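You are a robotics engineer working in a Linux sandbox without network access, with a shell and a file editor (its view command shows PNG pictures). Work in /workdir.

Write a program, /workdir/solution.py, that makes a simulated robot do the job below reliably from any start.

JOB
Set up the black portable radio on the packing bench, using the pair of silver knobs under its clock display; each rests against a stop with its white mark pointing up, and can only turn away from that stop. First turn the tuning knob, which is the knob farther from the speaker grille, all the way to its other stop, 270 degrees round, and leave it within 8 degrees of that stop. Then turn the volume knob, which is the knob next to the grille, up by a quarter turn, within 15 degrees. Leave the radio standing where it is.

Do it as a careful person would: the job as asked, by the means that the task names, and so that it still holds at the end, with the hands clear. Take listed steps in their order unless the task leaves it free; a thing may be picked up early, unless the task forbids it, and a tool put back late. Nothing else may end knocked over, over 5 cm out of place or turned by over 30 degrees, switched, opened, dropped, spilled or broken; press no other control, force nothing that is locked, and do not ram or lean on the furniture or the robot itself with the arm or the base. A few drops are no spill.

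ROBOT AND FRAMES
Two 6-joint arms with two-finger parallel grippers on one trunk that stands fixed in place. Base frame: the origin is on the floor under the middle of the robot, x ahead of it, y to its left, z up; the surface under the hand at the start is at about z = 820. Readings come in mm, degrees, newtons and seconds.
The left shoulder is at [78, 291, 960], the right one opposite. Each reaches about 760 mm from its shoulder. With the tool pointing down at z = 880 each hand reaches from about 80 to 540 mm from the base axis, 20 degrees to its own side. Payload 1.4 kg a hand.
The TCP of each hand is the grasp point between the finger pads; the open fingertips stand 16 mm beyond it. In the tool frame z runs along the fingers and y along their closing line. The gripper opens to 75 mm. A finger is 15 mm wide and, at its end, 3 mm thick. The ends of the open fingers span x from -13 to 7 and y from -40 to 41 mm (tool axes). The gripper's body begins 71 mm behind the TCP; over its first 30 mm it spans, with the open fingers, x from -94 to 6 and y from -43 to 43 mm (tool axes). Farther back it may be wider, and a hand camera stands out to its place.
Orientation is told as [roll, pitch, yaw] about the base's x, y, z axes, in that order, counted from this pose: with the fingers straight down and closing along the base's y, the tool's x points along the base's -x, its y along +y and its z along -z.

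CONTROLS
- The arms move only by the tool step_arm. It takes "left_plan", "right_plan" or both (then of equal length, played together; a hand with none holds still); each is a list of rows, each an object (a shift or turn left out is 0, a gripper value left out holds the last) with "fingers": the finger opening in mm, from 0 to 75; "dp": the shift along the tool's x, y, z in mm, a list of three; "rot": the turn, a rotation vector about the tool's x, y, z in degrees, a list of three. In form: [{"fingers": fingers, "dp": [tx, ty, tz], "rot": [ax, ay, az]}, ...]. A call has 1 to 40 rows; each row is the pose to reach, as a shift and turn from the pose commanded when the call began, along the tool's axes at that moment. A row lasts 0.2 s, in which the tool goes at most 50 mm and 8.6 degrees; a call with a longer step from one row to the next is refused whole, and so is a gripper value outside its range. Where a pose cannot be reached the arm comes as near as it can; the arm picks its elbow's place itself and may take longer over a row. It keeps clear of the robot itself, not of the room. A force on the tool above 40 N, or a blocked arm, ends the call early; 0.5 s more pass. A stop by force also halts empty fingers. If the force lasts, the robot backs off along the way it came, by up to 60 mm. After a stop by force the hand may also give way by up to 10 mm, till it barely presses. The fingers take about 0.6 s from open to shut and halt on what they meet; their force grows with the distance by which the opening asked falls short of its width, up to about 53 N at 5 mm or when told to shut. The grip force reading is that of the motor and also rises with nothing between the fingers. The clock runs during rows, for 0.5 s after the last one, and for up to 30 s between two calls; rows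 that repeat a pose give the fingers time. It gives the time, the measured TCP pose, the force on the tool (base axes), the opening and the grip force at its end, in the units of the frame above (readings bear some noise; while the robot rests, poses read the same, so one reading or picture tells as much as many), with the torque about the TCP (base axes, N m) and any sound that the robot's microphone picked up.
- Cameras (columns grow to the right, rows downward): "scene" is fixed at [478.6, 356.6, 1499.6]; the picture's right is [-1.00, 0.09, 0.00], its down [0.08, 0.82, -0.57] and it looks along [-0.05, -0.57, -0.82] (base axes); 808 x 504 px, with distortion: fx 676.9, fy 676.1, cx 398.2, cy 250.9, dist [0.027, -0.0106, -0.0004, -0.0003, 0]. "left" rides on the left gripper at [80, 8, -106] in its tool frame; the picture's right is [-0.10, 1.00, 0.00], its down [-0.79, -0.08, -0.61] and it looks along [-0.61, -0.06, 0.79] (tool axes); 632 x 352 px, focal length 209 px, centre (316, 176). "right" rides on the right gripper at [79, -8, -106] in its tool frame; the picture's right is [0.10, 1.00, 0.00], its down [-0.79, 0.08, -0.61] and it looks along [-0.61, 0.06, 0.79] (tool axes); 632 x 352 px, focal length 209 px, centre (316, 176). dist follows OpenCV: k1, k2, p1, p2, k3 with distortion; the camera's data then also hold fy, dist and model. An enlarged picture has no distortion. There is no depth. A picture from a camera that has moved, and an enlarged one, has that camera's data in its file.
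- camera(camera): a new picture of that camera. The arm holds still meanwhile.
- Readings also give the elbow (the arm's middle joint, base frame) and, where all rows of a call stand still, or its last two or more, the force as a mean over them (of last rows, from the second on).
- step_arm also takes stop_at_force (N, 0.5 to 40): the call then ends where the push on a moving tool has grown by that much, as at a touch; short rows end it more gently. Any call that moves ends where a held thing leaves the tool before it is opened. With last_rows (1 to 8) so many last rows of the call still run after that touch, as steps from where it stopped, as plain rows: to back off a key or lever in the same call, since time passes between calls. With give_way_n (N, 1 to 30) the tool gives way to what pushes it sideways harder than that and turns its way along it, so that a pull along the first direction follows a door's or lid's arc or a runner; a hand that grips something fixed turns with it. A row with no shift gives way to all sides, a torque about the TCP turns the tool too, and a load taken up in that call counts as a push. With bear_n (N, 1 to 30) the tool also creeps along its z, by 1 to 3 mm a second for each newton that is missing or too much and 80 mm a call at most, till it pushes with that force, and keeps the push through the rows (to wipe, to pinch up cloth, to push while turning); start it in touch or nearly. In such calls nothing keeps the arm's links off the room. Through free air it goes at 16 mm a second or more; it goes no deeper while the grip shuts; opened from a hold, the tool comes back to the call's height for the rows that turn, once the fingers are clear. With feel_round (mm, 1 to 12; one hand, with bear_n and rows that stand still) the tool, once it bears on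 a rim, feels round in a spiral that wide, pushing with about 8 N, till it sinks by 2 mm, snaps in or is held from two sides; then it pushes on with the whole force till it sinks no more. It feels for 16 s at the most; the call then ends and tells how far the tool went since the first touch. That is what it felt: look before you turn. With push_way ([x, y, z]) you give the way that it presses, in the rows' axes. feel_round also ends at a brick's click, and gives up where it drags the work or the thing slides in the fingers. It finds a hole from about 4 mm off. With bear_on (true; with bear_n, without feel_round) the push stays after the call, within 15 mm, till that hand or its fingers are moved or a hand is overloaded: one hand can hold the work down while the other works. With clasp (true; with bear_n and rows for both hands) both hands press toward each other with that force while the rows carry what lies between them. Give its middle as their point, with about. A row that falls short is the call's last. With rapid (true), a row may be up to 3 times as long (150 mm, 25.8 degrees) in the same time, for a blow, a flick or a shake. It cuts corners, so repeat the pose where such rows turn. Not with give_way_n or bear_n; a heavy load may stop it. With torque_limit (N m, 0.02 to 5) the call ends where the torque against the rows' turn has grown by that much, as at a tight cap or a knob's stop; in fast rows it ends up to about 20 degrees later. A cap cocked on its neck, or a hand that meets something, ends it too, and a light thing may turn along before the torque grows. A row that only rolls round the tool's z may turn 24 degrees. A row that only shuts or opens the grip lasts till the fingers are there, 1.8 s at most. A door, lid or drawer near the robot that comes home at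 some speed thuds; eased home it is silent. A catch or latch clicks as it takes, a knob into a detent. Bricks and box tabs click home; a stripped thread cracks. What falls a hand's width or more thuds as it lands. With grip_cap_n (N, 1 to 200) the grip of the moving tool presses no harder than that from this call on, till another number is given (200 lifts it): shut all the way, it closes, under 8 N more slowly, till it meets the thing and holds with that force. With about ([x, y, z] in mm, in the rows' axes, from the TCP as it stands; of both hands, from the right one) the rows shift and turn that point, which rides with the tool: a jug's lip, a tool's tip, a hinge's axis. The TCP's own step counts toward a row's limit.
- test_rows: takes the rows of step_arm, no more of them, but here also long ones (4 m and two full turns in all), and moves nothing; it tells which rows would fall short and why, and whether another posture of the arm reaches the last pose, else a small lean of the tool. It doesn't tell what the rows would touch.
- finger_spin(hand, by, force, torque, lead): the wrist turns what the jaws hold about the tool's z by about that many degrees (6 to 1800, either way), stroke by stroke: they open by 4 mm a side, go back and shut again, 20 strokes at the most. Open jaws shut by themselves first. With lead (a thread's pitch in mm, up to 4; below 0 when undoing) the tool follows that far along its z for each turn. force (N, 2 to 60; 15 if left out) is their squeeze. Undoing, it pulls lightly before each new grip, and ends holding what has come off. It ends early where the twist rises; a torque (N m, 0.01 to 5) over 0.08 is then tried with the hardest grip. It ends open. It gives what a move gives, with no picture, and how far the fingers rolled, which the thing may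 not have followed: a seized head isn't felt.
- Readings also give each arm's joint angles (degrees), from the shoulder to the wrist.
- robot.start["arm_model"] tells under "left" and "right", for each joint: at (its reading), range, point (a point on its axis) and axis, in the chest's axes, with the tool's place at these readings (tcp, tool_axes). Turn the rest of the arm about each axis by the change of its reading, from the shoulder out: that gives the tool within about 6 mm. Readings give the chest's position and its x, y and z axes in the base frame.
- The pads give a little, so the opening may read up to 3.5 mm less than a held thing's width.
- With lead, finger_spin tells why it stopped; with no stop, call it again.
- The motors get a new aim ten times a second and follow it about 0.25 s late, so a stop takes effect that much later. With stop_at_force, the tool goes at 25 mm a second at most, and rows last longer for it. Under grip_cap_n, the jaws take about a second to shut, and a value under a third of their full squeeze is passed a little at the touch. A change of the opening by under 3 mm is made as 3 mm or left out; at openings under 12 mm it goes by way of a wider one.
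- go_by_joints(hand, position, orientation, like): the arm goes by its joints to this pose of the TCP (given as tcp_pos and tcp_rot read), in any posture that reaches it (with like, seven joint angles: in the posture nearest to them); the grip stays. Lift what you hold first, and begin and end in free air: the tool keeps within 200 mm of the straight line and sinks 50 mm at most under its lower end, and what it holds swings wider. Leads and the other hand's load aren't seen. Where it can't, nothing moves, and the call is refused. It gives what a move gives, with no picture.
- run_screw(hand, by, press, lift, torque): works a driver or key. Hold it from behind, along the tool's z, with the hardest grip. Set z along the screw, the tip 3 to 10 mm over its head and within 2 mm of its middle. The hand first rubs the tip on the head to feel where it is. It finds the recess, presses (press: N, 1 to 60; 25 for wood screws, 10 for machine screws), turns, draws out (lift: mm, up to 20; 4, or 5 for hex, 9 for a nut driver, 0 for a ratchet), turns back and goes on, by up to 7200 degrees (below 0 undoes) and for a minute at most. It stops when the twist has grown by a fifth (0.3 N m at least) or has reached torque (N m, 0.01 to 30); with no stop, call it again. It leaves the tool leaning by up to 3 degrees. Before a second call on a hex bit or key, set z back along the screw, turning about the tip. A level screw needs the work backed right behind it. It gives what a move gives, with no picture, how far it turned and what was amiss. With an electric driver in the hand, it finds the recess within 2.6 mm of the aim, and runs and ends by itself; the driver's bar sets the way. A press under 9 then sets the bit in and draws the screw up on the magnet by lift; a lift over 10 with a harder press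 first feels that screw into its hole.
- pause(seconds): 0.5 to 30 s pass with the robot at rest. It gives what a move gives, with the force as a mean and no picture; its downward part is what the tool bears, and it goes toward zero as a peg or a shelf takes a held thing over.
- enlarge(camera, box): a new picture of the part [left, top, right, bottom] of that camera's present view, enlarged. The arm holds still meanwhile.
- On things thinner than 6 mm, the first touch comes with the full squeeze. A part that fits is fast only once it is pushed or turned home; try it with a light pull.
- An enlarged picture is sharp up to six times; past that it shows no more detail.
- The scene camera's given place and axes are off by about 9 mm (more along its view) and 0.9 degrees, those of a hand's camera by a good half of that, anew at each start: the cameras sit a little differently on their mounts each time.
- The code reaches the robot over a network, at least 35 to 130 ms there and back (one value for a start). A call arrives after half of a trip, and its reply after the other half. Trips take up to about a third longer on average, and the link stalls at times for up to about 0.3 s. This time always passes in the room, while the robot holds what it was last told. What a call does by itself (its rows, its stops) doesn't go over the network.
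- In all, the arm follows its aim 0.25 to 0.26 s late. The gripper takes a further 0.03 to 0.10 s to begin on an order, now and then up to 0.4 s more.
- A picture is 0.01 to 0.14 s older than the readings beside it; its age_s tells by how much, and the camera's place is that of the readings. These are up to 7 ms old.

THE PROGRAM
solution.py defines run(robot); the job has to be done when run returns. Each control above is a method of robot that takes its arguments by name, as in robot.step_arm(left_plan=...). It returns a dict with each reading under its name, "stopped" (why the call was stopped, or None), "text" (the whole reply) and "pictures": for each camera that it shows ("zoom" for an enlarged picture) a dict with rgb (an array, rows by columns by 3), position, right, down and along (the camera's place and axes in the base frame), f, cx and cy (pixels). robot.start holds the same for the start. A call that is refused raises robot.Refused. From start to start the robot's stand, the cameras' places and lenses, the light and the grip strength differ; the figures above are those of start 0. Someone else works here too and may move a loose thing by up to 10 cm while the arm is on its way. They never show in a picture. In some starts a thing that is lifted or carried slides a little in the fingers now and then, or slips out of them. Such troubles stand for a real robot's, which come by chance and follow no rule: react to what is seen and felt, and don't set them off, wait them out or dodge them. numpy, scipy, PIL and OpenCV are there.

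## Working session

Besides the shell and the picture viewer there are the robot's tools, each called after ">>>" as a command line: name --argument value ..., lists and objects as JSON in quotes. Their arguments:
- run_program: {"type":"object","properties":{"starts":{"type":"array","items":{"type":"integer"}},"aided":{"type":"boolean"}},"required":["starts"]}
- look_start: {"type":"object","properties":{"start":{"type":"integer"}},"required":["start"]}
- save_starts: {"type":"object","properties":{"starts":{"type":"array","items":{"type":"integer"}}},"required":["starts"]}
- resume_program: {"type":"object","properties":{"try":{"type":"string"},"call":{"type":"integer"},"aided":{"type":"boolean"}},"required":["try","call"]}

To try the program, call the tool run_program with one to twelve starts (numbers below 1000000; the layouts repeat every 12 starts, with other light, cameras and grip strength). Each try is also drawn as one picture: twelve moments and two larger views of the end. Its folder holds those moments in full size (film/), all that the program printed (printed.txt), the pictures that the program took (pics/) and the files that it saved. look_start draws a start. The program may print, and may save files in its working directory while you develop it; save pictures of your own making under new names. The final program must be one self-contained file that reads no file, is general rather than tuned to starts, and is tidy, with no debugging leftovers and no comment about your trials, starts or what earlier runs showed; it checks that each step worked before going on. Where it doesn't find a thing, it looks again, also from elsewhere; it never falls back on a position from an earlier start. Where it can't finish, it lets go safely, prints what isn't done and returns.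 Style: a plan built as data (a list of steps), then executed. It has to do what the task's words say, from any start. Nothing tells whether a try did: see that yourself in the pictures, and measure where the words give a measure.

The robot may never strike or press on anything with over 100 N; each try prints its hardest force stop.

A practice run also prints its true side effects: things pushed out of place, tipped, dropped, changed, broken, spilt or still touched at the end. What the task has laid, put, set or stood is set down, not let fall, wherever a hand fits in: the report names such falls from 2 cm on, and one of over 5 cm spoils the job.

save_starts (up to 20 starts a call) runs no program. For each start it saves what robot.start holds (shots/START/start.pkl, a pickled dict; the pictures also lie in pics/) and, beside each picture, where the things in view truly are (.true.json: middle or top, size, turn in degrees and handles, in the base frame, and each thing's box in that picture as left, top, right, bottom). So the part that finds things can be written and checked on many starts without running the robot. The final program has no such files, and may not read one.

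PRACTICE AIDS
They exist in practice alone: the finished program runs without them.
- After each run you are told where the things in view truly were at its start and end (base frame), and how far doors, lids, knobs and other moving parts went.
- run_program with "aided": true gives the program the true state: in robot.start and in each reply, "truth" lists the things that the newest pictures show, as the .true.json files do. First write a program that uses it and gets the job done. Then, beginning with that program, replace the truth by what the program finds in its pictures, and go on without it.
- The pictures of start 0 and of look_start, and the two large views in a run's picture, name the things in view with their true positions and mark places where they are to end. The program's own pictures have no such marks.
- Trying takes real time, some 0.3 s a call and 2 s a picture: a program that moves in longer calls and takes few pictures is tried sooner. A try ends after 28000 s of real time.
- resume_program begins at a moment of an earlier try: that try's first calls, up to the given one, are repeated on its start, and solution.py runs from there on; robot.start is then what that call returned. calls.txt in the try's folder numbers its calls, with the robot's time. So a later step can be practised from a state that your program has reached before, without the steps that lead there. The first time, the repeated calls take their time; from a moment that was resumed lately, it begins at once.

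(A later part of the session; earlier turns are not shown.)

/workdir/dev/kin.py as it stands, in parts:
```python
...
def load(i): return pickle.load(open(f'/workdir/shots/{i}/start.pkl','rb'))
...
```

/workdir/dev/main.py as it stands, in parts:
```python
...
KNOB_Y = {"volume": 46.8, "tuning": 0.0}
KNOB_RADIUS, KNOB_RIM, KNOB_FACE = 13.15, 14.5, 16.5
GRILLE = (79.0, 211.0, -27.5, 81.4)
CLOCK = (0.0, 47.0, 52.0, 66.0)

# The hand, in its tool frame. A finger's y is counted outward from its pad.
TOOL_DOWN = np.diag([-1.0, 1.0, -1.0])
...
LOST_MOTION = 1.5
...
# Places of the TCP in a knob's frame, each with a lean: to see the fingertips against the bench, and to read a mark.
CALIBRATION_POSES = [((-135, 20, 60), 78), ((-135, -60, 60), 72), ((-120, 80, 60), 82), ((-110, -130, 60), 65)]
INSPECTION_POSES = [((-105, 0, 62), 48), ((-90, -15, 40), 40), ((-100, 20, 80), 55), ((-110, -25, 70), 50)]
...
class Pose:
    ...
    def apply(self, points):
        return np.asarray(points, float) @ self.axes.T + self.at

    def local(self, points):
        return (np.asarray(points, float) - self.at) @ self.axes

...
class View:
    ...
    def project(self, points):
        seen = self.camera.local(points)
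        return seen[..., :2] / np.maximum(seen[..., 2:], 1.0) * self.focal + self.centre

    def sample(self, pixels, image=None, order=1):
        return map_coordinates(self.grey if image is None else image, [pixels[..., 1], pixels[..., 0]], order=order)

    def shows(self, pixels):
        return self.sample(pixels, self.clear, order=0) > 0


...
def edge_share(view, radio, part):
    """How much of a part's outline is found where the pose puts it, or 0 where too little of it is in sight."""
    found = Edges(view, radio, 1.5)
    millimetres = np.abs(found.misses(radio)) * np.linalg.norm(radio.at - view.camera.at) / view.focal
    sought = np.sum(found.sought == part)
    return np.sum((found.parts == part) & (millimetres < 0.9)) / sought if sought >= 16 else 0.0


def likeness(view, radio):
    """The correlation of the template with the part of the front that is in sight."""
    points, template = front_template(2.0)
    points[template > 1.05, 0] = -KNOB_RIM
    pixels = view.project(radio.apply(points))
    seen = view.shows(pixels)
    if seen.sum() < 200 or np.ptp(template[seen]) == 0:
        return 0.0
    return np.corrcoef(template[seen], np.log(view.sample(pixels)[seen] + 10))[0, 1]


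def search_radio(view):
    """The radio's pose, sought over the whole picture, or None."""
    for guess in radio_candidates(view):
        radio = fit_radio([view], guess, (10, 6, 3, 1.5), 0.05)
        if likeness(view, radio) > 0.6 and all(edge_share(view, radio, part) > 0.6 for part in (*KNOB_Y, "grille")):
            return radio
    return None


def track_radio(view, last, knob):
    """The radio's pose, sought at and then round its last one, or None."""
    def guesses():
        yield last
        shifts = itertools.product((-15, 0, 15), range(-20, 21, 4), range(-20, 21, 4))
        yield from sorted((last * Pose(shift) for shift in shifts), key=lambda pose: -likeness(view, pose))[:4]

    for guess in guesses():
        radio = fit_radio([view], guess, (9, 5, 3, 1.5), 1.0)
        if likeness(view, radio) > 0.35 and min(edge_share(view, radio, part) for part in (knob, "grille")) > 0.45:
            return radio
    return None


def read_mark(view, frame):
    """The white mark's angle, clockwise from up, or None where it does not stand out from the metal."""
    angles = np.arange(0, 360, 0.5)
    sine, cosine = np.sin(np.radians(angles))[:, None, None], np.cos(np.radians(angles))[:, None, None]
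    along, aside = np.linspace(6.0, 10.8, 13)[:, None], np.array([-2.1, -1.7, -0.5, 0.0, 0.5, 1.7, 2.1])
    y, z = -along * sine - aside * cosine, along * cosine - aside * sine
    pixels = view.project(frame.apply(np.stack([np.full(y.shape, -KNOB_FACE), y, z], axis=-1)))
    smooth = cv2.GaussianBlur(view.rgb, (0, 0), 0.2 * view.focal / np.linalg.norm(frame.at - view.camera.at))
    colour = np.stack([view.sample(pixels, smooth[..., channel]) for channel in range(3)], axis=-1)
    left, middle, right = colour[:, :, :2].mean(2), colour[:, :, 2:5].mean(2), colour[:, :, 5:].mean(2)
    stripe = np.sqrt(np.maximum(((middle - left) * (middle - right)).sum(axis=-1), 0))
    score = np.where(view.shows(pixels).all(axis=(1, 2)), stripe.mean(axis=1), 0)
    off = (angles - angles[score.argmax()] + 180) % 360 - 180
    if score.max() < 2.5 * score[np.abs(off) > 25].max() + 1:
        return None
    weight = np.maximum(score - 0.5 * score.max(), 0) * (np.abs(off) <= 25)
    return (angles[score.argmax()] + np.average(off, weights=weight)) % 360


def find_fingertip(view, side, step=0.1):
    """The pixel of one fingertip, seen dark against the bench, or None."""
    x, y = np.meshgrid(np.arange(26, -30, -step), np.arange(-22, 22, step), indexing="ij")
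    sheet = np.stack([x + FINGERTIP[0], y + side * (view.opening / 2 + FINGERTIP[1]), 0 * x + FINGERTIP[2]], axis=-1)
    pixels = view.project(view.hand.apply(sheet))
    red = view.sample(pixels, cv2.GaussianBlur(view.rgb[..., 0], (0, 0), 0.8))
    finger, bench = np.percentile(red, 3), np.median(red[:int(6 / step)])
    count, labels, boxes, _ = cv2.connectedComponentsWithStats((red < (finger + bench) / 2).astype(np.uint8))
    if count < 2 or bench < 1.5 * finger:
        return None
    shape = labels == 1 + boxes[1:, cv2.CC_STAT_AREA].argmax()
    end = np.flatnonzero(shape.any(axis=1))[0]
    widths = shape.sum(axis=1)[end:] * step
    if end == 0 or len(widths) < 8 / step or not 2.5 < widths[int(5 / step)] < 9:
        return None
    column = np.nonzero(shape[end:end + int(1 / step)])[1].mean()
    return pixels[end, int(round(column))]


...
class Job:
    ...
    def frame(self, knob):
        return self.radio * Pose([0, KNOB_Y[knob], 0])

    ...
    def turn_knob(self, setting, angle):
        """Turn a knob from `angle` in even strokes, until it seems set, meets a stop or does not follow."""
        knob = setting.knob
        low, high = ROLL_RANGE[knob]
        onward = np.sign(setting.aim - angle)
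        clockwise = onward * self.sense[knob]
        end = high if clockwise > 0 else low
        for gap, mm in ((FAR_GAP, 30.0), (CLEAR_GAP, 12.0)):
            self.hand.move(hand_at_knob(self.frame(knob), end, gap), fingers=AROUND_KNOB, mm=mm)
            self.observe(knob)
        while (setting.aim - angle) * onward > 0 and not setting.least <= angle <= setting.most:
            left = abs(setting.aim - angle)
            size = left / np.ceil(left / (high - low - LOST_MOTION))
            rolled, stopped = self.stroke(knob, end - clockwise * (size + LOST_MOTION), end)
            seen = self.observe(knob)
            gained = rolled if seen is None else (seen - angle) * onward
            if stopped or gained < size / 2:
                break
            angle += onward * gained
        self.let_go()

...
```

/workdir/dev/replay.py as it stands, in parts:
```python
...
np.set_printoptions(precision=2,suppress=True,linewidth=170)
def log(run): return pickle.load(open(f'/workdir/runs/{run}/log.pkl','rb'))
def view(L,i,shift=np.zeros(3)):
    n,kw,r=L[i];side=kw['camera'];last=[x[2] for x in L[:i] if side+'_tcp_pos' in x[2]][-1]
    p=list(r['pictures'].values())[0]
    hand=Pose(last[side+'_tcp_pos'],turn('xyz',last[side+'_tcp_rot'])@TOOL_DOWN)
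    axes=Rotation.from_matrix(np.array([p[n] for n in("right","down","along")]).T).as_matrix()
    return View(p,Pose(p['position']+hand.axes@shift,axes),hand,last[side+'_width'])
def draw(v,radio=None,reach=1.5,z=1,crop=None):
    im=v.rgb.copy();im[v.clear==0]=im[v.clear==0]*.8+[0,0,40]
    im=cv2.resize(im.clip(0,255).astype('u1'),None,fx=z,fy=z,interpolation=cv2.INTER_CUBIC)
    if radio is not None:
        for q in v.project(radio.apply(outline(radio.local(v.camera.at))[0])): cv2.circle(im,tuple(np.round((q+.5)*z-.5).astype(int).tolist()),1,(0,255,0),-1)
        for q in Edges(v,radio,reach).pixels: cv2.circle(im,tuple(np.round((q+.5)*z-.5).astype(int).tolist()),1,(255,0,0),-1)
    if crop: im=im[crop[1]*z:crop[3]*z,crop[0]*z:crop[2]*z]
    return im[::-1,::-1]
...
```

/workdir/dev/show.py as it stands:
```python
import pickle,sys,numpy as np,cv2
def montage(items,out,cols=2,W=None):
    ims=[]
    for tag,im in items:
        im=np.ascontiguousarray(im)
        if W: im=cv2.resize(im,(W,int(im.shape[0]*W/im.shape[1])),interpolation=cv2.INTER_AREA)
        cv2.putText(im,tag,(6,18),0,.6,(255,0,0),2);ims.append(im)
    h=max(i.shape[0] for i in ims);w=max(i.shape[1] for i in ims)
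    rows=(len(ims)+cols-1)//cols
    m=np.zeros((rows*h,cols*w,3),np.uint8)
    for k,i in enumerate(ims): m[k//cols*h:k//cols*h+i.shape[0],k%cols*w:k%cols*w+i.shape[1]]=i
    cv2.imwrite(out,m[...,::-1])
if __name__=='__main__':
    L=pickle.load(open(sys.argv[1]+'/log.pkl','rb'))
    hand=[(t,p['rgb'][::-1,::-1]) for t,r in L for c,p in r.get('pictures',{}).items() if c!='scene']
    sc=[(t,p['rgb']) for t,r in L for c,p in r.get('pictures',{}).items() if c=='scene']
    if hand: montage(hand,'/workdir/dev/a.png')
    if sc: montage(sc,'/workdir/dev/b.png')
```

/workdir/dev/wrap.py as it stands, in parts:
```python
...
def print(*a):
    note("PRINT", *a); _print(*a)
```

View /workdir/dev/a.png

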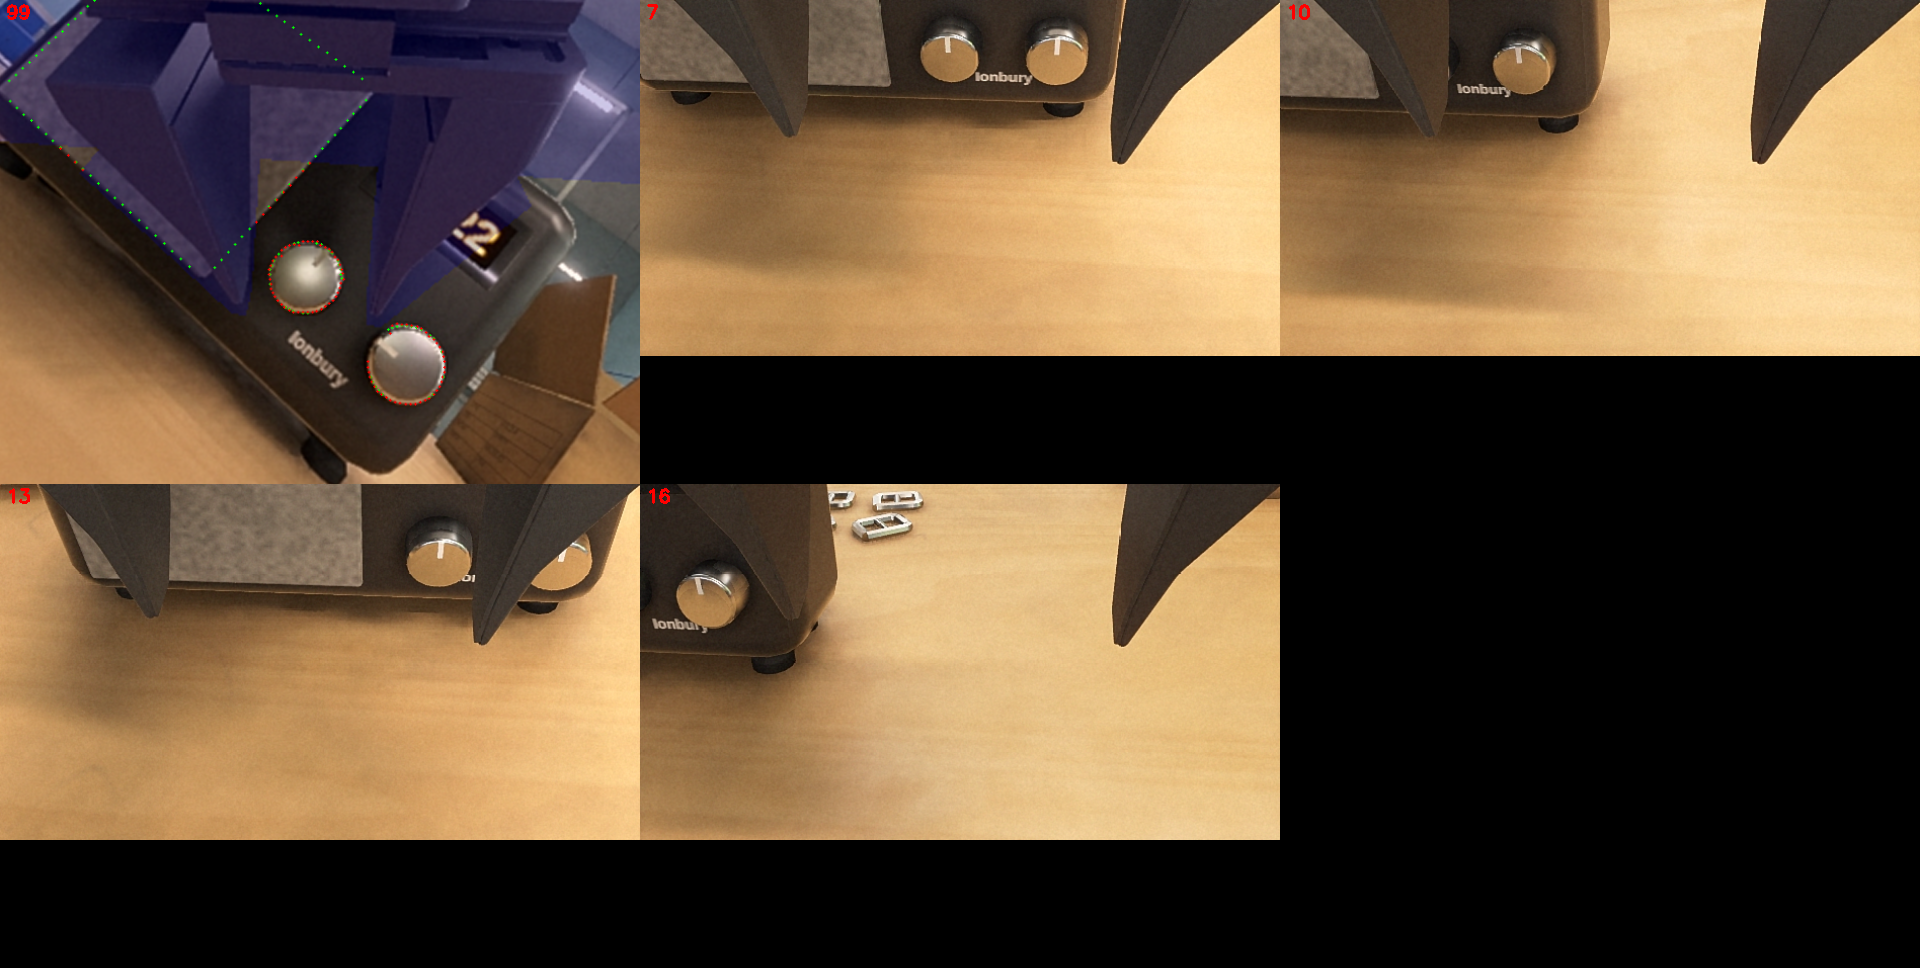

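```bash
cd /workdir; python3 - <<'E'
s=open('dev/main.py').read()
s=s.replace('''        if likeness(view, radio) > 0.35 and min(edge_share(view, radio, part) for part in (knob, "grille")) > 0.45:
            return radio
''','''        shares = {part: edge_share(view, radio, part) for part in PARTS}
        if shares.pop(knob) > 0.45 and max(shares.values()) > 0.45 and likeness(view, radio) > 0.3:
            return radio
''').replace('for part in (*KNOB_Y, "grille")):','for part in PARTS):').replace('''CLOCK = (0.0, 47.0, 52.0, 66.0)
''','''CLOCK = (0.0, 47.0, 52.0, 66.0)
PARTS = (*KNOB_Y, "grille")
''').replace('[((-135, 20, 60), 78), ((-135, -60, 60), 72), ((-120, 80, 60), 82), ((-110, -130, 60), 65)]','[((-138, 20, 55), 88), ((-152, -50, 50), 84), ((-130, -140, 50), 88), ((-138, 100, 45), 90)]')
open('dev/main.py','w').write(s)
E
cat > dev/t7.py <<'E'
from replay import *
import glob,os
rows=[]
for run in sorted(sum([glob.glob('/workdir/runs/'+p) for p in sys.argv[1:]],[])):
    L=log(os.path.basename(run)); tr=None
    for i,e in enumerate(L):
        t={x['name']:x for x in e[2].get('truth',[]) or []}
        for k in('tuning','volume'):
            if f'radio {k} knob' in t: tr=dict(tr or {},**{k:t[f'radio {k} knob']['now']})
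        if '_obs' in e[2]:
            o=e[2]['_obs'];r=Pose(o['at'],o['axes']);k=o['knob']
            w=view(L,i-1,o['shift']);c=view(L,i,o['shift'])
            fr=r*Pose([0,KNOB_Y[k],0]); eye=fr.local(c.camera.at)
            ms=[]
            for f in (16,16.5,17):
                main.KNOB_FACE=f; m=read_mark(c,fr); ms.append(np.nan if m is None else (m-tr[k]+180)%360-180)
            rows.append((run[-6:],i,k,tr[k],eye,ms,[edge_share(w,r,p) for p in PARTS],likeness(w,r)))
pickle.dump(rows,open('rows.pkl','wb'))
for name,sel in(('above',lambda r:r[4][2]>25),('level',lambda r:r[4][2]<=25)):
    R=[r for r in rows if sel(r)]
    for lo,hi in((-5,5),(5,80),(80,100),(100,260),(260,275)):
        M=np.array([r[5] for r in R if lo<=r[3]<hi])
        if len(M): print(name,lo,hi,'n',len(M),'none',np.isnan(M[:,1]).sum(),'mean',np.nanmean(M,0),'min',np.nanmin(M,0),'max',np.nanmax(M,0))
    print(' share min',min(r[6][PARTS.index(r[2])] for r in R),'other',min(max(s for p,s in zip(PARTS,r[6]) if p!=r[2]) for r in R),'likeness',min(r[7] for r in R))
E
cd dev; python3 t7.py '008*'; cd ..; for s in 3 4; do grep -E "torque_limit|PRINT" runs/008_start$s/notes.txt | sed -E 's/\{.*\} p//; s/the commanded pose.*\|\|/||/' | cut -c1-230; done
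```

```text
above -5 5 n 26 none 0 mean [-0.7  -0.45 -0.2 ] min [-4.83 -3.83 -3.11] max [2.46 2.88 3.33]
above 80 100 n 8 none 0 mean [2.75 1.77 0.79] min [1.94 1.25 0.44] max [3.68 2.34 1.19]
above 260 275 n 18 none 0 mean [-2.54 -1.54 -0.54] min [-3.53 -2.26 -1.02] max [-1.38 -0.72 -0.08]
 share min 0.5517241379310345 other 0.6883116883116883 likeness 0.7462506076036687
level -5 5 n 35 none 6 mean [-0.16 -0.2  -0.07] min [-4.1  -3.55 -3.51] max [5.04 2.22 2.4 ]
level 5 80 n 20 none 5 mean [-0.75 -0.62 -0.23] min [-1.25 -4.25 -4.03] max [-0.04  0.35  0.77]
level 80 100 n 4 none 0 mean [-0.65 -0.19  0.27] min [-0.79 -0.31  0.14] max [-0.36  0.05  0.44]
level 100 260 n 32 none 12 mean [0.   0.03 0.07] min [-2.22 -2.5  -2.66] max [1.22 0.84 0.7 ]
level 260 275 n 5 none 2 mean [0.71 0.43 0.15] min [-0.07 -0.27 -0.6 ] max [1.99 1.75 1.51]
 share min 0.5208333333333334 other 0.9333333333333333 likeness 0.47369680828483146
#29 t38.2 r n23  [432.8, -46.1, 894.5] F [-4.1, -2.0, 4.8] T [-0.15, -0.07, 0.06] w 26.8 17.5    || [502.0, 50.0, 916.0] -90.0 0 57.1 0.0
#41 t56.8 r n19  [433.1, -45.3, 894.0] F [-2.6, -1.7, 4.2] T [-0.2, 0.12, -0.12] w 26.8 17.1  ['heard: click']  || [502.0, 50.0, 916.0] -90.0 0 103.4 0.0
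#52 t74.0 r n19  [431.1, -45.3, 893.4] F [-4.3, -1.5, 6.6] T [-0.19, 0.09, -0.05] w 26.6 16.7    || [502.0, 50.0, 916.0] -90.0 0 148.4 0.0
#63 t90.9 r n19  [432.4, -44.6, 893.6] F [-1.9, -0.6, 3.3] T [-0.18, 0.08, -0.03] w 26.8 16.9  ['heard: click']  || [502.0, 50.0, 916.0] -90.0 0 192.9 0.0
#74 t108.5 r n19  [432.5, -45.4, 894.6] F [-2.4, -0.5, 3.6] T [-0.19, 0.07, -0.04] w 27.0 17.5    || [502.0, 51.0, 916.0] -90.0 0 237.5 0.0
#85 t125.4 r n19  [431.9, -43.6, 892.9] F [-0.7, -0.2, 1.4] T [-0.19, 0.09, -0.02] w 27.2 15.7  ['heard: click']  || [502.0, 51.0, 916.0] -90.0 0 270.0 0.0
PRINT The tuning knob stands at 269 degrees.
#116 t153.3 r n19  [433.5, 6.9, 893.2] F [-2.8, 0.6, 2.3] T [-0.08, -0.09, -0.05] w 26.8 15.4    || [502.0, 51.0, 916.0] -90.0 0 270.0 42.2
#128 t167.8 r n11  [433.3, 7.1, 892.6] F [-2.1, 1.8, 2.9] T [-0.18, 0.03, -0.07] w 26.8 17.5    || [502.0, 51.0, 916.0] -90.0 0 270.0 65.7
#139 t181.0 r n11  [433.2, 6.9, 893.1] F [-2.7, 0.5, 2.3] T [-0.21, 0.05, -0.09] w 27.0 16.3  ['heard: click']  || [502.0, 51.0, 916.0] -90.0 0 270.0 89.3
PRINT The volume knob stands at 91 degrees.
PRINT The tuning knob stands at 269 degrees.
PRINT The radio is set up.
#29 t39.4 r n23  [440.3, -0.4, 876.1] F [-3.7, -1.3, 3.0] T [-0.18, -0.04, 0.01] w 26.6 14.8    || [502.0, 100.0, 916.0] -90.0 0 56.5 0.0
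#40 t59.2 r n23  [440.7, -0.6, 876.5] F [-2.9, -1.0, 3.4] T [-0.18, -0.03, 0.04] w 27.0 13.8  ['heard: click']  || [502.0, 100.0, 916.0] -90.0 0 112.5 0.0
#51 t76.2 r n23  [439.5, -0.2, 876.9] F [-1.8, -0.9, 3.3] T [-0.14, -0.04, 0.02] w 26.6 15.2    || [502.0, 100.0, 916.0] -90.0 0 168.2 0.0
#62 t94.2 r n23  [440.6, -0.5, 876.7] F [-3.4, -2.5, 4.9] T [-0.14, 0.02, 0.02] w 26.9 15.1  ['heard: click']  || [502.0, 100.0, 916.0] -90.0 0 223.9 0.0
#73 t113.4 r n23  [440.2, -0.1, 876.8] F [-3.2, -1.0, 3.2] T [-0.34, 0.03, -0.09] w 26.9 16.1  ['heard: click']  || [502.0, 100.0, 916.0] -90.0 0 270.0 0.0
PRINT The tuning knob stands at 268 degrees.
#106 t145.9 r n19  [440.9, 48.1, 878.6] F [-4.2, -0.6, 1.4] T [0.02, -0.16, -0.12] w 26.9 14.0    || [502.0, 100.0, 916.0] -90.0 0 270.0 44.4
#118 t164.2 r n19  [439.9, 48.4, 877.1] F [-1.8, 2.2, 2.2] T [-0.15, -0.09, -0.06] w 26.9 12.0  ['heard: click']  || [502.0, 100.0, 916.0] -90.0 0 270.0 89.7
PRINT The volume knob stands at 92 degrees.
PRINT The tuning knob stands at 269 degrees.
PRINT The radio is set up.
```

```bash
cd /workdir; sed -i 's/KNOB_FACE = 13.15, 14.5, 16.5/KNOB_FACE = 13.15, 14.5, 17.2/' dev/main.py; cat > dev/t8.py <<'E'
from replay import *
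rows=pickle.load(open('rows.pkl','rb'))
ims=[]
import glob,os
bad=[r for r in rows if abs(r[5][2])>1.8]+[r for r in rows if np.isnan(r[5][2])][::4]
for r in bad[:18]:
    run=os.path.basename(glob.glob('/workdir/runs/'+sys.argv[1]+'*'+r[0])[0]);L=log(run);o=L[r[1]][2]['_obs']
    c=view(L,r[1],o['shift'])
    ims.append((f'{r[0][-2:]} {r[1]} t{r[3]:.0f} e{r[5][2]:.1f}',np.ascontiguousarray(draw(c,Pose(o['at'],o['axes']),crop=(140,0,492,352)))))
montage(ims,'/workdir/dev/a.png',6,W=300)
E
cd dev; python3 t8.py 008
```

```text
(no output)
```

View /workdir/dev/a.png

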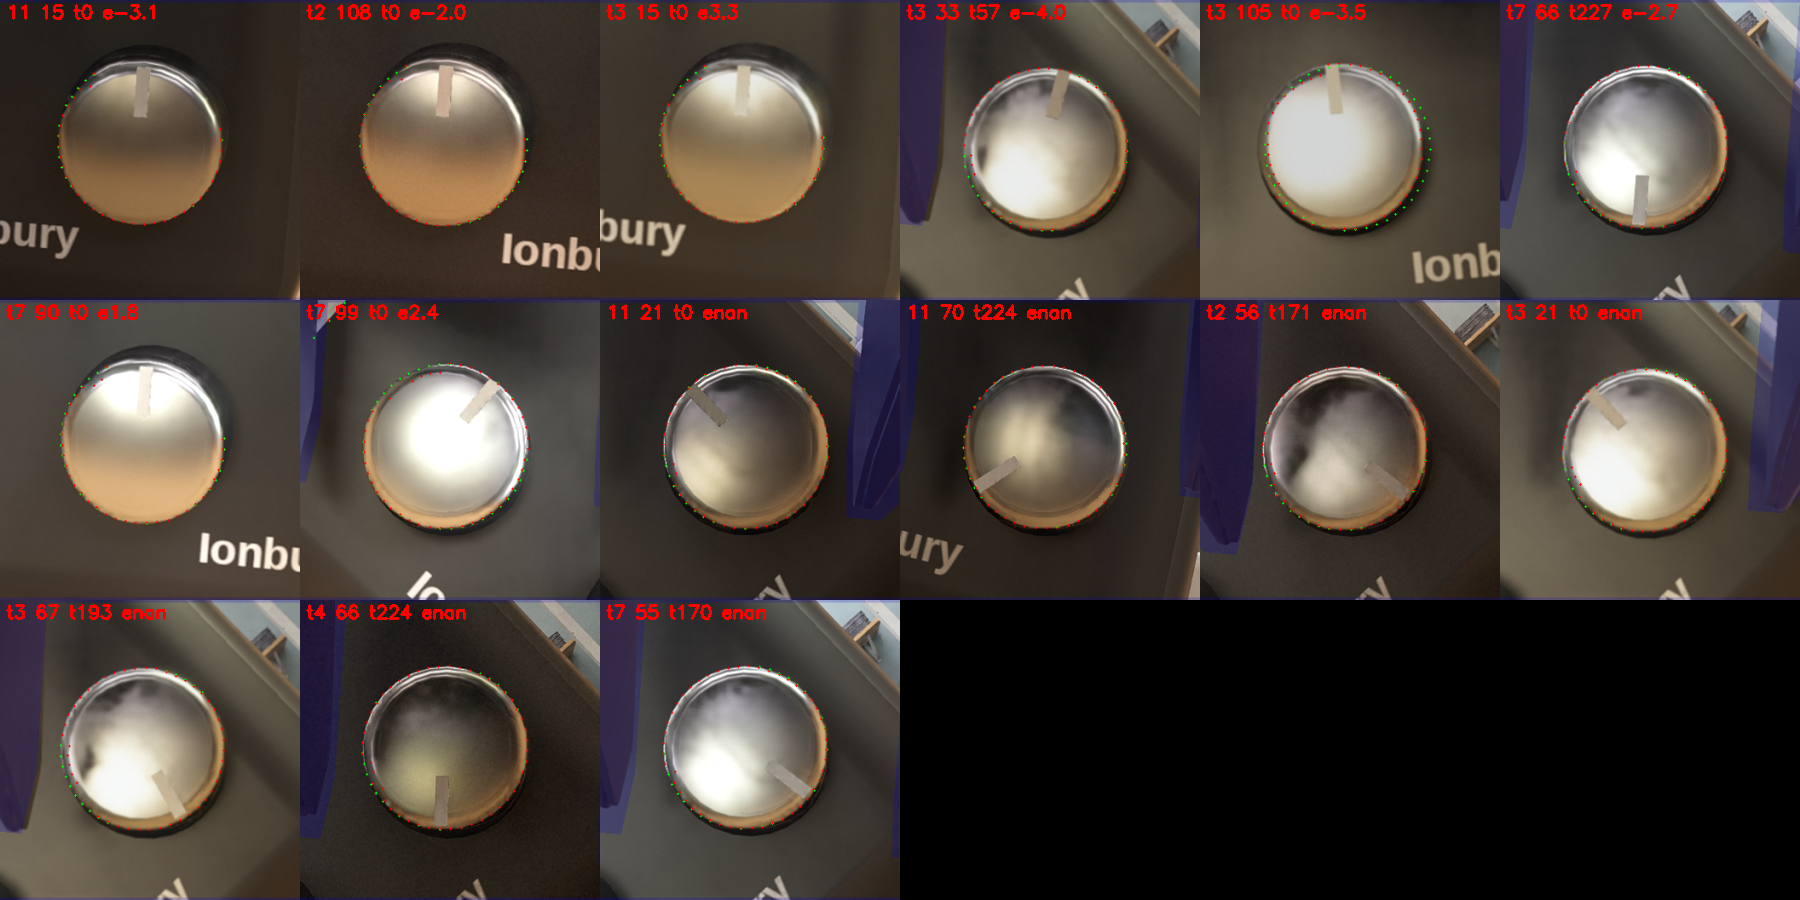

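```bash
cd /workdir; cat > dev/t9.py <<'E'
from replay import *
import glob,os
D=[]
for run in sorted(glob.glob('/workdir/runs/008*')):
    L=log(os.path.basename(run)); tr=None
    for i,e in enumerate(L):
        t={x['name']:x for x in e[2].get('truth',[]) or []}
        for k in('tuning','volume'):
            if f'radio {k} knob' in t: tr=dict(tr or {},**{k:t[f'radio {k} knob']['now']})
        if '_obs' in e[2]:
            o=e[2]['_obs'];r=Pose(o['at'],o['axes']);k=o['knob']
            D.append((view(L,i,o['shift']),r*Pose([0,KNOB_Y[k],0]),tr[k]))
def score(view,frame,hw,d,blur,mode,r0,r1):
    angles = np.arange(0, 360, 0.5)
    sine, cosine = np.sin(np.radians(angles))[:, None, None], np.cos(np.radians(angles))[:, None, None]
    along, aside = np.linspace(r0, r1, 13)[:, None], np.array([-hw-d,-hw+d,hw-d,hw+d])
    y, z = -along * sine - aside * cosine, along * cosine - aside * sine
    pixels = view.project(frame.apply(np.stack([np.full(y.shape, -17.2), y, z], axis=-1)))
    mm=view.focal / np.linalg.norm(frame.at - view.camera.at)
    sm=cv2.GaussianBlur(view.rgb, (0, 0), blur * mm)
    if mode>=2: sm=sm-cv2.GaussianBlur(view.rgb,(0,0),(0.8 if mode<4 else 1.2)*mm)
    c = np.stack([view.sample(pixels, sm[..., ch]) for ch in range(3)], axis=-1)
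    l,r=np.linalg.norm(c[:,:,1]-c[:,:,0],axis=-1),np.linalg.norm(c[:,:,2]-c[:,:,3],axis=-1)
    s=np.sqrt(l*r).mean(1) if mode%2==0 else np.sqrt(l.mean(1)*r.mean(1))
    off = (angles - angles[s.argmax()] + 180) % 360 - 180
    w = np.maximum(s - 0.6 * s.max(), 0) * (np.abs(off) <= 25)
    return (angles[s.argmax()] + np.average(off, weights=w)) % 360, s.max()/s[np.abs(off)>25].max()
E0=np.array([np.nan if (m:=read_mark(v,f)) is None else (m-t+180)%360-180 for v,f,t in D]);print('now none',np.isnan(E0).sum(),'of',len(D),'rms',np.sqrt(np.nanmean(E0**2)),np.nanmax(abs(E0)))
for mode in(0,1,2,3,5):
  for hw,d,blur in((1.05,.3,.12),(1.05,.45,.15),(1.15,.35,.15)):
   for r0,r1 in((6,10.5),):
    R=np.array([score(v,f,hw,d,blur,mode,r0,r1) for v,f,t in D]);E=(R[:,0]-[t for v,f,t in D]+180)%360-180
    ok=R[:,1]>1.8
    print(mode,hw,d,blur,'none',(~ok).sum(),'rms',np.sqrt(np.mean(E[ok]**2)).round(2),'max',abs(E[ok]).max().round(1),'wrong',(abs(E)>6).sum(),'ratio of wrong',R[abs(E)>6,1].max(initial=0).round(2),'p10',np.percentile(R[:,1],10).round(2))
E
cd dev; python3 t9.py
```

```text
now none 27 of 148 rms 0.7976446518320714 3.5183121651496094
0 1.05 0.3 0.12 none 5 rms 1.02 max 8.0 wrong 3 ratio of wrong 3.61 p10 2.33
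0 1.05 0.45 0.15 none 17 rms 0.81 max 7.9 wrong 7 ratio of wrong 3.08 p10 1.6
0 1.15 0.35 0.15 none 9 rms 0.75 max 7.3 wrong 5 ratio of wrong 3.1 p10 2.01
1 1.05 0.3 0.12 none 5 rms 1.0 max 7.8 wrong 3 ratio of wrong 3.96 p10 2.39
1 1.05 0.45 0.15 none 17 rms 0.86 max 7.8 wrong 7 ratio of wrong 3.38 p10 1.69
1 1.15 0.35 0.15 none 11 rms 0.79 max 7.7 wrong 5 ratio of wrong 3.76 p10 2.02
2 1.05 0.3 0.12 none 3 rms 0.86 max 8.9 wrong 1 ratio of wrong 3.97 p10 4.08
2 1.05 0.45 0.15 none 3 rms 0.87 max 8.9 wrong 3 ratio of wrong 3.64 p10 2.96
2 1.15 0.35 0.15 none 3 rms 0.86 max 8.8 wrong 1 ratio of wrong 3.49 p10 3.64
3 1.05 0.3 0.12 none 3 rms 0.84 max 8.5 wrong 1 ratio of wrong 3.99 p10 3.91
3 1.05 0.45 0.15 none 3 rms 0.83 max 8.5 wrong 3 ratio of wrong 3.62 p10 2.83
3 1.15 0.35 0.15 none 3 rms 0.8 max 7.8 wrong 1 ratio of wrong 4.14 p10 3.36
5 1.05 0.3 0.12 none 3 rms 0.83 max 8.4 wrong 1 ratio of wrong 4.42 p10 3.71
5 1.05 0.45 0.15 none 3 rms 0.83 max 8.3 wrong 3 ratio of wrong 4.15 p10 2.58
5 1.15 0.35 0.15 none 3 rms 0.79 max 7.8 wrong 3 ratio of wrong 4.59 p10 3.15
```

```bash
cd /workdir; python3 - <<'E'
s=open('dev/main.py').read()
a=s.index('def read_mark'); b=s.index('def find_fingertip')
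s=s[:a]+'''def read_mark(view, frame):
    """The white mark's angle, clockwise from up, or None. Its two sharp edges tell it from the metal's soft glare."""
    angles = np.arange(0, 360, 0.5)
    sine, cosine = np.sin(np.radians(angles))[:, None, None], np.cos(np.radians(angles))[:, None, None]
    along = np.linspace(*MARK_SPAN, 13)[:, None]
    aside = np.array([-1, -1, 1, 1]) * MARK_WIDTH / 2 + [-0.3, 0.3, -0.3, 0.3]
    y, z = -along * sine - aside * cosine, along * cosine - aside * sine
    pixels = view.project(frame.apply(np.stack([np.full(y.shape, -KNOB_FACE), y, z], axis=-1)))
    scale = view.focal / np.linalg.norm(frame.at - view.camera.at)
    detail = cv2.GaussianBlur(view.rgb, (0, 0), 0.12 * scale) - cv2.GaussianBlur(view.rgb, (0, 0), 0.8 * scale)
    colour = np.stack([view.sample(pixels, detail[..., channel]) for channel in range(3)], axis=-1)
    steps = np.linalg.norm(colour[:, :, 1::2] - colour[:, :, ::2], axis=-1).mean(axis=1)
    score = np.where(view.shows(pixels).all(axis=(1, 2)), np.sqrt(steps.prod(axis=1)), 0)
    off = (angles - angles[score.argmax()] + 180) % 360 - 180
    if score.max() <= 2.2 * score[np.abs(off) > 25].max():
        return None
    weight = np.maximum(score - 0.6 * score.max(), 0) * (np.abs(off) <= 25)
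    return (angles[score.argmax()] + np.average(off, weights=weight)) % 360


'''+s[b:]
s=s.replace('''GRILLE = (79.0''','''MARK_SPAN, MARK_WIDTH = (6.0, 10.5), 2.1
GRILLE = (79.0''')
s=s.replace('''            size = left / np.ceil(left / (high - low - LOST_MOTION))
''','''            size = min(left / np.ceil(left / (longest + 3)), longest)
''').replace('''        onward = np.sign(setting.aim - angle)
''','''        longest = high - low - LOST_MOTION
        onward = np.sign(setting.aim - angle)
''')
open('dev/main.py','w').write(s)
E
cat dev/main.py dev/wrap.py > solution.py; cd dev; python3 t7.py '008*'
```

```text
above -5 5 n 26 none 0 mean [-0.57 -0.32 -0.07] min [-1.76 -1.37 -1.09] max [0.26 0.34 0.56]
above 80 100 n 8 none 0 mean [3.25 2.21 1.17] min [2.22 1.48 0.78] max [4.32 2.99 1.64]
above 260 275 n 18 none 0 mean [-3.   -1.94 -0.89] min [-4.18 -2.7  -1.39] max [-1.81 -1.07 -0.38]
 share min 0.5517241379310345 other 0.6883116883116883 likeness 0.7462506076036687
level -5 5 n 35 none 0 mean [-0.63 -0.52 -0.41] min [-8.91 -8.77 -8.61] max [0.55 0.48 0.48]
level 5 80 n 20 none 0 mean [-0.64 -0.26  0.13] min [-1.12 -0.66 -0.2 ] max [0.08 0.22 0.69]
level 80 100 n 4 none 0 mean [-0.61 -0.13  0.35] min [-0.79 -0.34  0.12] max [-0.41 -0.02  0.48]
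level 100 260 n 32 none 3 mean [0.26 0.23 0.2 ] min [-1.07 -0.57 -0.3 ] max [1.17 0.77 0.64]
level 260 275 n 5 none 0 mean [ 0.27 -0.19 -0.65] min [ 0.01 -0.42 -0.97] max [ 0.59  0.1  -0.39]
 share min 0.5208333333333334 other 0.9333333333333333 likeness 0.47369680828483146
```

>>> run_program --starts '[2,9,12,13,14,16,17,18]' --aided true

```text
start 2: the program ran to its end; ended at 171 s after 133 calls; force stops 0; side effects: none; picture: runs/009_start2/film.png
truly, at the start (base frame, mm): radio tuning knob middle [501.0, -49.0, 876.0], turned to 0.0 degrees (shut 0.0, open 270.0); radio volume knob middle [501.0, -2.0, 876.0], turned to 0.0 degrees (shut 0.0, open 270.0); radio middle [552.0, 50.0, 916.0], turned -90.0 degrees; tagging gun trigger middle [481.0, -416.0, 835.0], slid to -0.0 (shut 0.0, open 14.0); tagging gun middle [523.0, -420.0, 835.0], turned -70.0 degrees
truly, at the end (base frame, mm): radio tuning knob middle [500.0, -48.0, 876.0], turned to 270.0 degrees (shut 0.0, open 270.0); radio volume knob middle [501.0, -1.0, 876.0], turned to 89.4 degrees (shut 0.0, open 270.0); radio middle [552.0, 51.0, 916.0], turned -90.0 degrees; tagging gun middle [523.0, -420.0, 835.0], turned -70.0 degrees; tagging gun trigger middle [481.0, -416.0, 835.0], slid to -0.0 (shut 0.0, open 14.0)
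truly, parts that move: radio tuning knob turns from 0 (shut) to 270 (open) degrees: 0 at the start, 0 to 270 on the way, 270 at the end; radio volume knob turns from 0 (shut) to 270 (open) degrees: 0 at the start, 0 to 89.4 on the way, 89.4 at the end; tagging gun trigger slides from 0 (shut) to 14 (open) mm: -0 at the start, -0 to -0 on the way, -0 at the end
The tuning knob stands at 270 degrees.
The volume knob stands at 90 degrees.
The tuning knob stands at 269 degrees.
The radio is set up.

start 9: the program ran to its end; ended at 178 s after 142 calls; force stops 0; side effects: none; picture: runs/009_start9/film.png
truly, at the start (base frame, mm): radio tuning knob middle [401.0, -49.0, 876.0], turned to 0.0 degrees (shut 0.0, open 270.0); radio volume knob middle [401.0, -2.0, 876.0], turned to 0.0 degrees (shut 0.0, open 270.0); radio middle [452.0, 50.0, 916.0], turned -90.0 degrees; tagging gun middle [423.0, -420.0, 835.0], turned -70.0 degrees; tagging gun trigger middle [381.0, -416.0, 835.0], slid to -0.0 (shut 0.0, open 14.0); belt buckle middle [620.0, -70.0, 824.0], turned -55.0 degrees; belt buckle middle [620.0, -10.0, 824.0], turned -62.0 degrees; belt buckle middle [620.0, 50.0, 824.0], turned -69.0 degrees; belt buckle middle [680.0, -70.0, 824.0], turned -76.0 degrees; belt buckle middle [680.0, -10.0, 824.0], turned -83.0 degrees; belt buckle middle [680.0, 50.0, 824.0], turned -90.0 degrees
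truly, at the end (base frame, mm): radio tuning knob middle [401.0, -48.0, 876.0], turned to 270.0 degrees (shut 0.0, open 270.0); radio volume knob middle [401.0, -2.0, 876.0], turned to 90.6 degrees (shut 0.0, open 270.0); radio middle [452.0, 50.0, 916.0], turned -90.0 degrees; belt pack middle [620.0, 310.0, 831.0], turned -85.0 degrees; tagging gun middle [423.0, -420.0, 835.0], turned -70.0 degrees; tagging gun trigger middle [381.0, -416.0, 835.0], slid to -0.0 (shut 0.0, open 14.0); belt pack middle [620.0, 490.0, 831.0], turned -94.0 degrees; belt buckle middle [620.0, -70.0, 824.0], turned -55.0 degrees; belt buckle middle [620.0, -10.0, 824.0], turned -62.0 degrees; belt buckle middle [620.0, 50.0, 824.0], turned -69.0 degrees
truly, parts that move: radio tuning knob turns from 0 (shut) to 270 (open) degrees: 0 at the start, 0 to 270 on the way, 270 at the end; radio volume knob turns from 0 (shut) to 270 (open) degrees: 0 at the start, 0 to 90.6 on the way, 90.6 at the end; tagging gun trigger slides from 0 (shut) to 14 (open) mm: -0 at the start, -0 to -0 on the way, -0 at the end
The tuning knob stands at 270 degrees.
The volume knob stands at 91 degrees.
The tuning knob stands at 270 degrees.
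The radio is set up.

start 12: the program ran to its end; ended at 87 s after 80 calls; force stops 0; side effects: none; picture: runs/009_start12/film.png
truly, at the start (base frame, mm): radio tuning knob middle [451.0, 1.0, 876.0], turned to 0.0 degrees (shut 0.0, open 270.0); radio volume knob middle [451.0, 48.0, 876.0], turned to 0.0 degrees (shut 0.0, open 270.0); radio middle [502.0, 100.0, 916.0], turned -90.0 degrees; tagging gun middle [472.0, -370.0, 835.0], turned -70.0 degrees; tagging gun trigger middle [430.0, -366.0, 835.0], slid to -0.0 (shut 0.0, open 14.0); belt buckle middle [670.0, 100.0, 824.0], turned -69.0 degrees; belt buckle middle [670.0, -20.0, 824.0], turned -55.0 degrees; belt buckle middle [670.0, 40.0, 824.0], turned -62.0 degrees
truly, at the end (base frame, mm): radio tuning knob middle [451.0, 1.0, 876.0], turned to 0.0 degrees (shut 0.0, open 270.0); radio volume knob middle [451.0, 48.0, 876.0], turned to 0.0 degrees (shut 0.0, open 270.0); radio middle [502.0, 100.0, 916.0], turned -90.0 degrees; tagging gun middle [472.0, -370.0, 835.0], turned -70.0 degrees; tagging gun trigger middle [430.0, -366.0, 835.0], slid to -0.0 (shut 0.0, open 14.0); belt pack middle [670.0, 360.0, 831.0], turned -85.0 degrees
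truly, parts that move: radio tuning knob turns from 0 (shut) to 270 (open) degrees: 0 at the start, 0 to 0 on the way, 0 at the end; radio volume knob turns from 0 (shut) to 270 (open) degrees: 0 at the start, 0 to 0 on the way, 0 at the end; tagging gun trigger slides from 0 (shut) to 14 (open) mm: -0 at the start, -0 to -0 on the way, -0 at the end
Could not turn the tuning knob to its other stop: the radio has moved.
Could not turn the tuning knob to its other stop: the radio has moved.
Could not turn the tuning knob to its other stop: the radio has moved.
Could not turn the tuning knob to its other stop: the radio has moved.
Not done: turn the tuning knob to its other stop; turn the volume knob up a quarter turn; check that the tuning knob is still at its stop; take the hand clear.

start 13: the program ran to its end; ended at 173 s after 140 calls; force stops 0; side effects: none; picture: runs/009_start13/film.png
truly, at the start (base frame, mm): radio tuning knob middle [401.0, -49.0, 876.0], turned to 0.0 degrees (shut 0.0, open 270.0); radio volume knob middle [401.0, -2.0, 876.0], turned to 0.0 degrees (shut 0.0, open 270.0); radio middle [452.0, 50.0, 916.0], turned -90.0 degrees; belt buckle middle [620.0, 50.0, 824.0], turned -69.0 degrees; belt buckle middle [620.0, -10.0, 824.0], turned -62.0 degrees; tagging gun middle [422.0, -420.0, 835.0], turned -70.0 degrees; belt pack middle [620.0, 310.0, 831.0], turned -85.0 degrees; tagging gun trigger middle [380.0, -416.0, 835.0], slid to -0.0 (shut 0.0, open 14.0); belt buckle middle [620.0, -70.0, 824.0], turned -55.0 degrees; belt buckle middle [680.0, 50.0, 824.0], turned -90.0 degrees; belt buckle middle [680.0, -10.0, 824.0], turned -83.0 degrees
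truly, at the end (base frame, mm): radio tuning knob middle [401.0, -48.0, 876.0], turned to 270.0 degrees (shut 0.0, open 270.0); radio volume knob middle [401.0, -2.0, 876.0], turned to 89.9 degrees (shut 0.0, open 270.0); radio middle [452.0, 50.0, 916.0], turned -90.0 degrees; belt pack middle [620.0, 310.0, 831.0], turned -85.0 degrees; tagging gun middle [422.0, -420.0, 835.0], turned -70.0 degrees; tagging gun trigger middle [380.0, -416.0, 835.0], slid to -0.0 (shut 0.0, open 14.0); belt pack middle [620.0, 490.0, 831.0], turned -94.0 degrees; belt buckle middle [620.0, -70.0, 824.0], turned -55.0 degrees; belt buckle middle [620.0, -10.0, 824.0], turned -62.0 degrees; belt buckle middle [620.0, 50.0, 824.0], turned -69.0 degrees
truly, parts that move: radio tuning knob turns from 0 (shut) to 270 (open) degrees: 0 at the start, 0 to 270 on the way, 270 at the end; radio volume knob turns from 0 (shut) to 270 (open) degrees: 0 at the start, 0 to 89.9 on the way, 89.9 at the end; tagging gun trigger slides from 0 (shut) to 14 (open) mm: -0 at the start, -0 to -0 on the way, -0 at the end
The tuning knob stands at 269 degrees.
The volume knob stands at 90 degrees.
The tuning knob stands at 269 degrees.
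The radio is set up.

start 14: the program ran to its end; ended at 183 s after 134 calls; force stops 0; side effects: none; picture: runs/009_start14/film.png
truly, at the start (base frame, mm): radio tuning knob middle [501.0, -49.0, 876.0], turned to 0.0 degrees (shut 0.0, open 270.0); radio volume knob middle [501.0, -2.0, 876.0], turned to 0.0 degrees (shut 0.0, open 270.0); radio middle [552.0, 50.0, 916.0], turned -90.0 degrees; tagging gun trigger middle [481.0, -416.0, 835.0], slid to -0.0 (shut 0.0, open 14.0); tagging gun middle [523.0, -420.0, 835.0], turned -70.0 degrees; belt buckle middle [720.0, 50.0, 824.0], turned -69.0 degrees
truly, at the end (base frame, mm): radio tuning knob middle [501.0, -48.0, 876.0], turned to 270.0 degrees (shut 0.0, open 270.0); radio volume knob middle [501.0, -1.0, 876.0], turned to 90.5 degrees (shut 0.0, open 270.0); radio middle [552.0, 51.0, 916.0], turned -90.0 degrees; tagging gun middle [523.0, -420.0, 835.0], turned -70.0 degrees; tagging gun trigger middle [481.0, -416.0, 835.0], slid to -0.0 (shut 0.0, open 14.0)
truly, parts that move: radio tuning knob turns from 0 (shut) to 270 (open) degrees: 0 at the start, 0 to 270 on the way, 270 at the end; radio volume knob turns from 0 (shut) to 270 (open) degrees: 0 at the start, 0 to 90.5 on the way, 90.5 at the end; tagging gun trigger slides from 0 (shut) to 14 (open) mm: -0 at the start, -0 to -0 on the way, -0 at the end
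The tuning knob stands at 269 degrees.
The volume knob stands at 91 degrees.
The tuning knob stands at 269 degrees.
The radio is set up.

start 16: the program ran to its end; ended at 177 s after 133 calls; force stops 0; side effects: none; picture: runs/009_start16/film.png
truly, at the start (base frame, mm): radio tuning knob middle [451.0, 1.0, 876.0], turned to 0.0 degrees (shut 0.0, open 270.0); radio volume knob middle [451.0, 48.0, 876.0], turned to 0.0 degrees (shut 0.0, open 270.0); radio middle [502.0, 100.0, 916.0], turned -90.0 degrees; tagging gun middle [473.0, -370.0, 835.0], turned -70.0 degrees; tagging gun trigger middle [431.0, -366.0, 835.0], slid to -0.0 (shut 0.0, open 14.0); belt buckle middle [670.0, -20.0, 824.0], turned -55.0 degrees; belt buckle middle [670.0, 100.0, 824.0], turned -69.0 degrees; belt buckle middle [670.0, 40.0, 824.0], turned -62.0 degrees
truly, at the end (base frame, mm): radio tuning knob middle [451.0, 2.0, 876.0], turned to 270.0 degrees (shut 0.0, open 270.0); radio volume knob middle [451.0, 49.0, 876.0], turned to 89.6 degrees (shut 0.0, open 270.0); radio middle [502.0, 101.0, 916.0], turned -90.0 degrees; tagging gun middle [473.0, -370.0, 835.0], turned -70.0 degrees; tagging gun trigger middle [431.0, -366.0, 835.0], slid to -0.0 (shut 0.0, open 14.0); belt pack middle [670.0, 360.0, 831.0], turned -85.0 degrees
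truly, parts that move: radio tuning knob turns from 0 (shut) to 270 (open) degrees: 0 at the start, 0 to 270 on the way, 270 at the end; radio volume knob turns from 0 (shut) to 270 (open) degrees: 0 at the start, 0 to 89.6 on the way, 89.6 at the end; tagging gun trigger slides from 0 (shut) to 14 (open) mm: -0 at the start, -0 to -0 on the way, -0 at the end
The tuning knob stands at 269 degrees.
The volume knob stands at 90 degrees.
The tuning knob stands at 270 degrees.
The radio is set up.

start 17: the program ran to its end; ended at 169 s after 138 calls; force stops 0; side effects: none; picture: runs/009_start17/film.png
truly, at the start (base frame, mm): radio tuning knob middle [401.0, -49.0, 876.0], turned to 0.0 degrees (shut 0.0, open 270.0); radio volume knob middle [401.0, -2.0, 876.0], turned to 0.0 degrees (shut 0.0, open 270.0); radio middle [452.0, 50.0, 916.0], turned -90.0 degrees; tagging gun middle [423.0, -420.0, 835.0], turned -70.0 degrees; tagging gun trigger middle [381.0, -416.0, 835.0], slid to -0.0 (shut 0.0, open 14.0); belt buckle middle [620.0, -70.0, 824.0], turned -55.0 degrees; belt buckle middle [620.0, 50.0, 824.0], turned -69.0 degrees; belt buckle middle [620.0, -10.0, 824.0], turned -62.0 degrees; belt buckle middle [680.0, -70.0, 824.0], turned -76.0 degrees; belt buckle middle [680.0, 50.0, 824.0], turned -90.0 degrees
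truly, at the end (base frame, mm): radio tuning knob middle [402.0, -49.0, 876.0], turned to 270.0 degrees (shut 0.0, open 270.0); radio volume knob middle [402.0, -2.0, 876.0], turned to 89.8 degrees (shut 0.0, open 270.0); radio middle [453.0, 50.0, 916.0], turned -90.0 degrees; belt pack middle [620.0, 310.0, 831.0], turned -85.0 degrees; tagging gun middle [423.0, -420.0, 835.0], turned -70.0 degrees; belt pack middle [620.0, 490.0, 831.0], turned -94.0 degrees; tagging gun trigger middle [381.0, -416.0, 835.0], slid to -0.0 (shut 0.0, open 14.0); belt buckle middle [620.0, -70.0, 824.0], turned -55.0 degrees; belt buckle middle [620.0, -10.0, 824.0], turned -62.0 degrees; belt buckle middle [620.0, 50.0, 824.0], turned -69.0 degrees
truly, parts that move: radio tuning knob turns from 0 (shut) to 270 (open) degrees: 0 at the start, 0 to 270 on the way, 270 at the end; radio volume knob turns from 0 (shut) to 270 (open) degrees: 0 at the start, 0 to 89.8 on the way, 89.8 at the end; tagging gun trigger slides from 0 (shut) to 14 (open) mm: -0 at the start, -0 to -0 on the way, -0 at the end
The tuning knob stands at 270 degrees.
The volume knob stands at 90 degrees.
The tuning knob stands at 270 degrees.
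The radio is set up.

start 18: the program ran to its end; ended at 198 s after 155 calls; force stops 0; side effects: none; picture: runs/009_start18/film.png
truly, at the start (base frame, mm): radio tuning knob middle [501.0, -49.0, 876.0], turned to 0.0 degrees (shut 0.0, open 270.0); radio volume knob middle [501.0, -2.0, 876.0], turned to 0.0 degrees (shut 0.0, open 270.0); radio middle [552.0, 50.0, 916.0], turned -90.0 degrees; tagging gun trigger middle [481.0, -416.0, 835.0], slid to -0.0 (shut 0.0, open 14.0); tagging gun middle [523.0, -420.0, 835.0], turned -70.0 degrees; belt buckle middle [720.0, 50.0, 824.0], turned -69.0 degrees
truly, at the end (base frame, mm): radio tuning knob middle [502.0, -48.0, 876.0], turned to 270.0 degrees (shut 0.0, open 270.0); radio volume knob middle [501.0, -1.0, 876.0], turned to 90.2 degrees (shut 0.0, open 270.0); radio middle [553.0, 51.0, 916.0], turned -90.0 degrees; tagging gun middle [523.0, -420.0, 835.0], turned -70.0 degrees; tagging gun trigger middle [481.0, -416.0, 835.0], slid to -0.0 (shut 0.0, open 14.0)
truly, parts that move: radio tuning knob turns from 0 (shut) to 270 (open) degrees: 0 at the start, 0 to 270 on the way, 270 at the end; radio volume knob turns from 0 (shut) to 270 (open) degrees: 0 at the start, 0 to 90.2 on the way, 90.2 at the end; tagging gun trigger slides from 0 (shut) to 14 (open) mm: -0 at the start, -0 to -0 on the way, -0 at the end
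The tuning knob stands at 269 degrees.
The volume knob stands at 91 degrees.
The tuning knob stands at 269 degrees.
The radio is set up.
```

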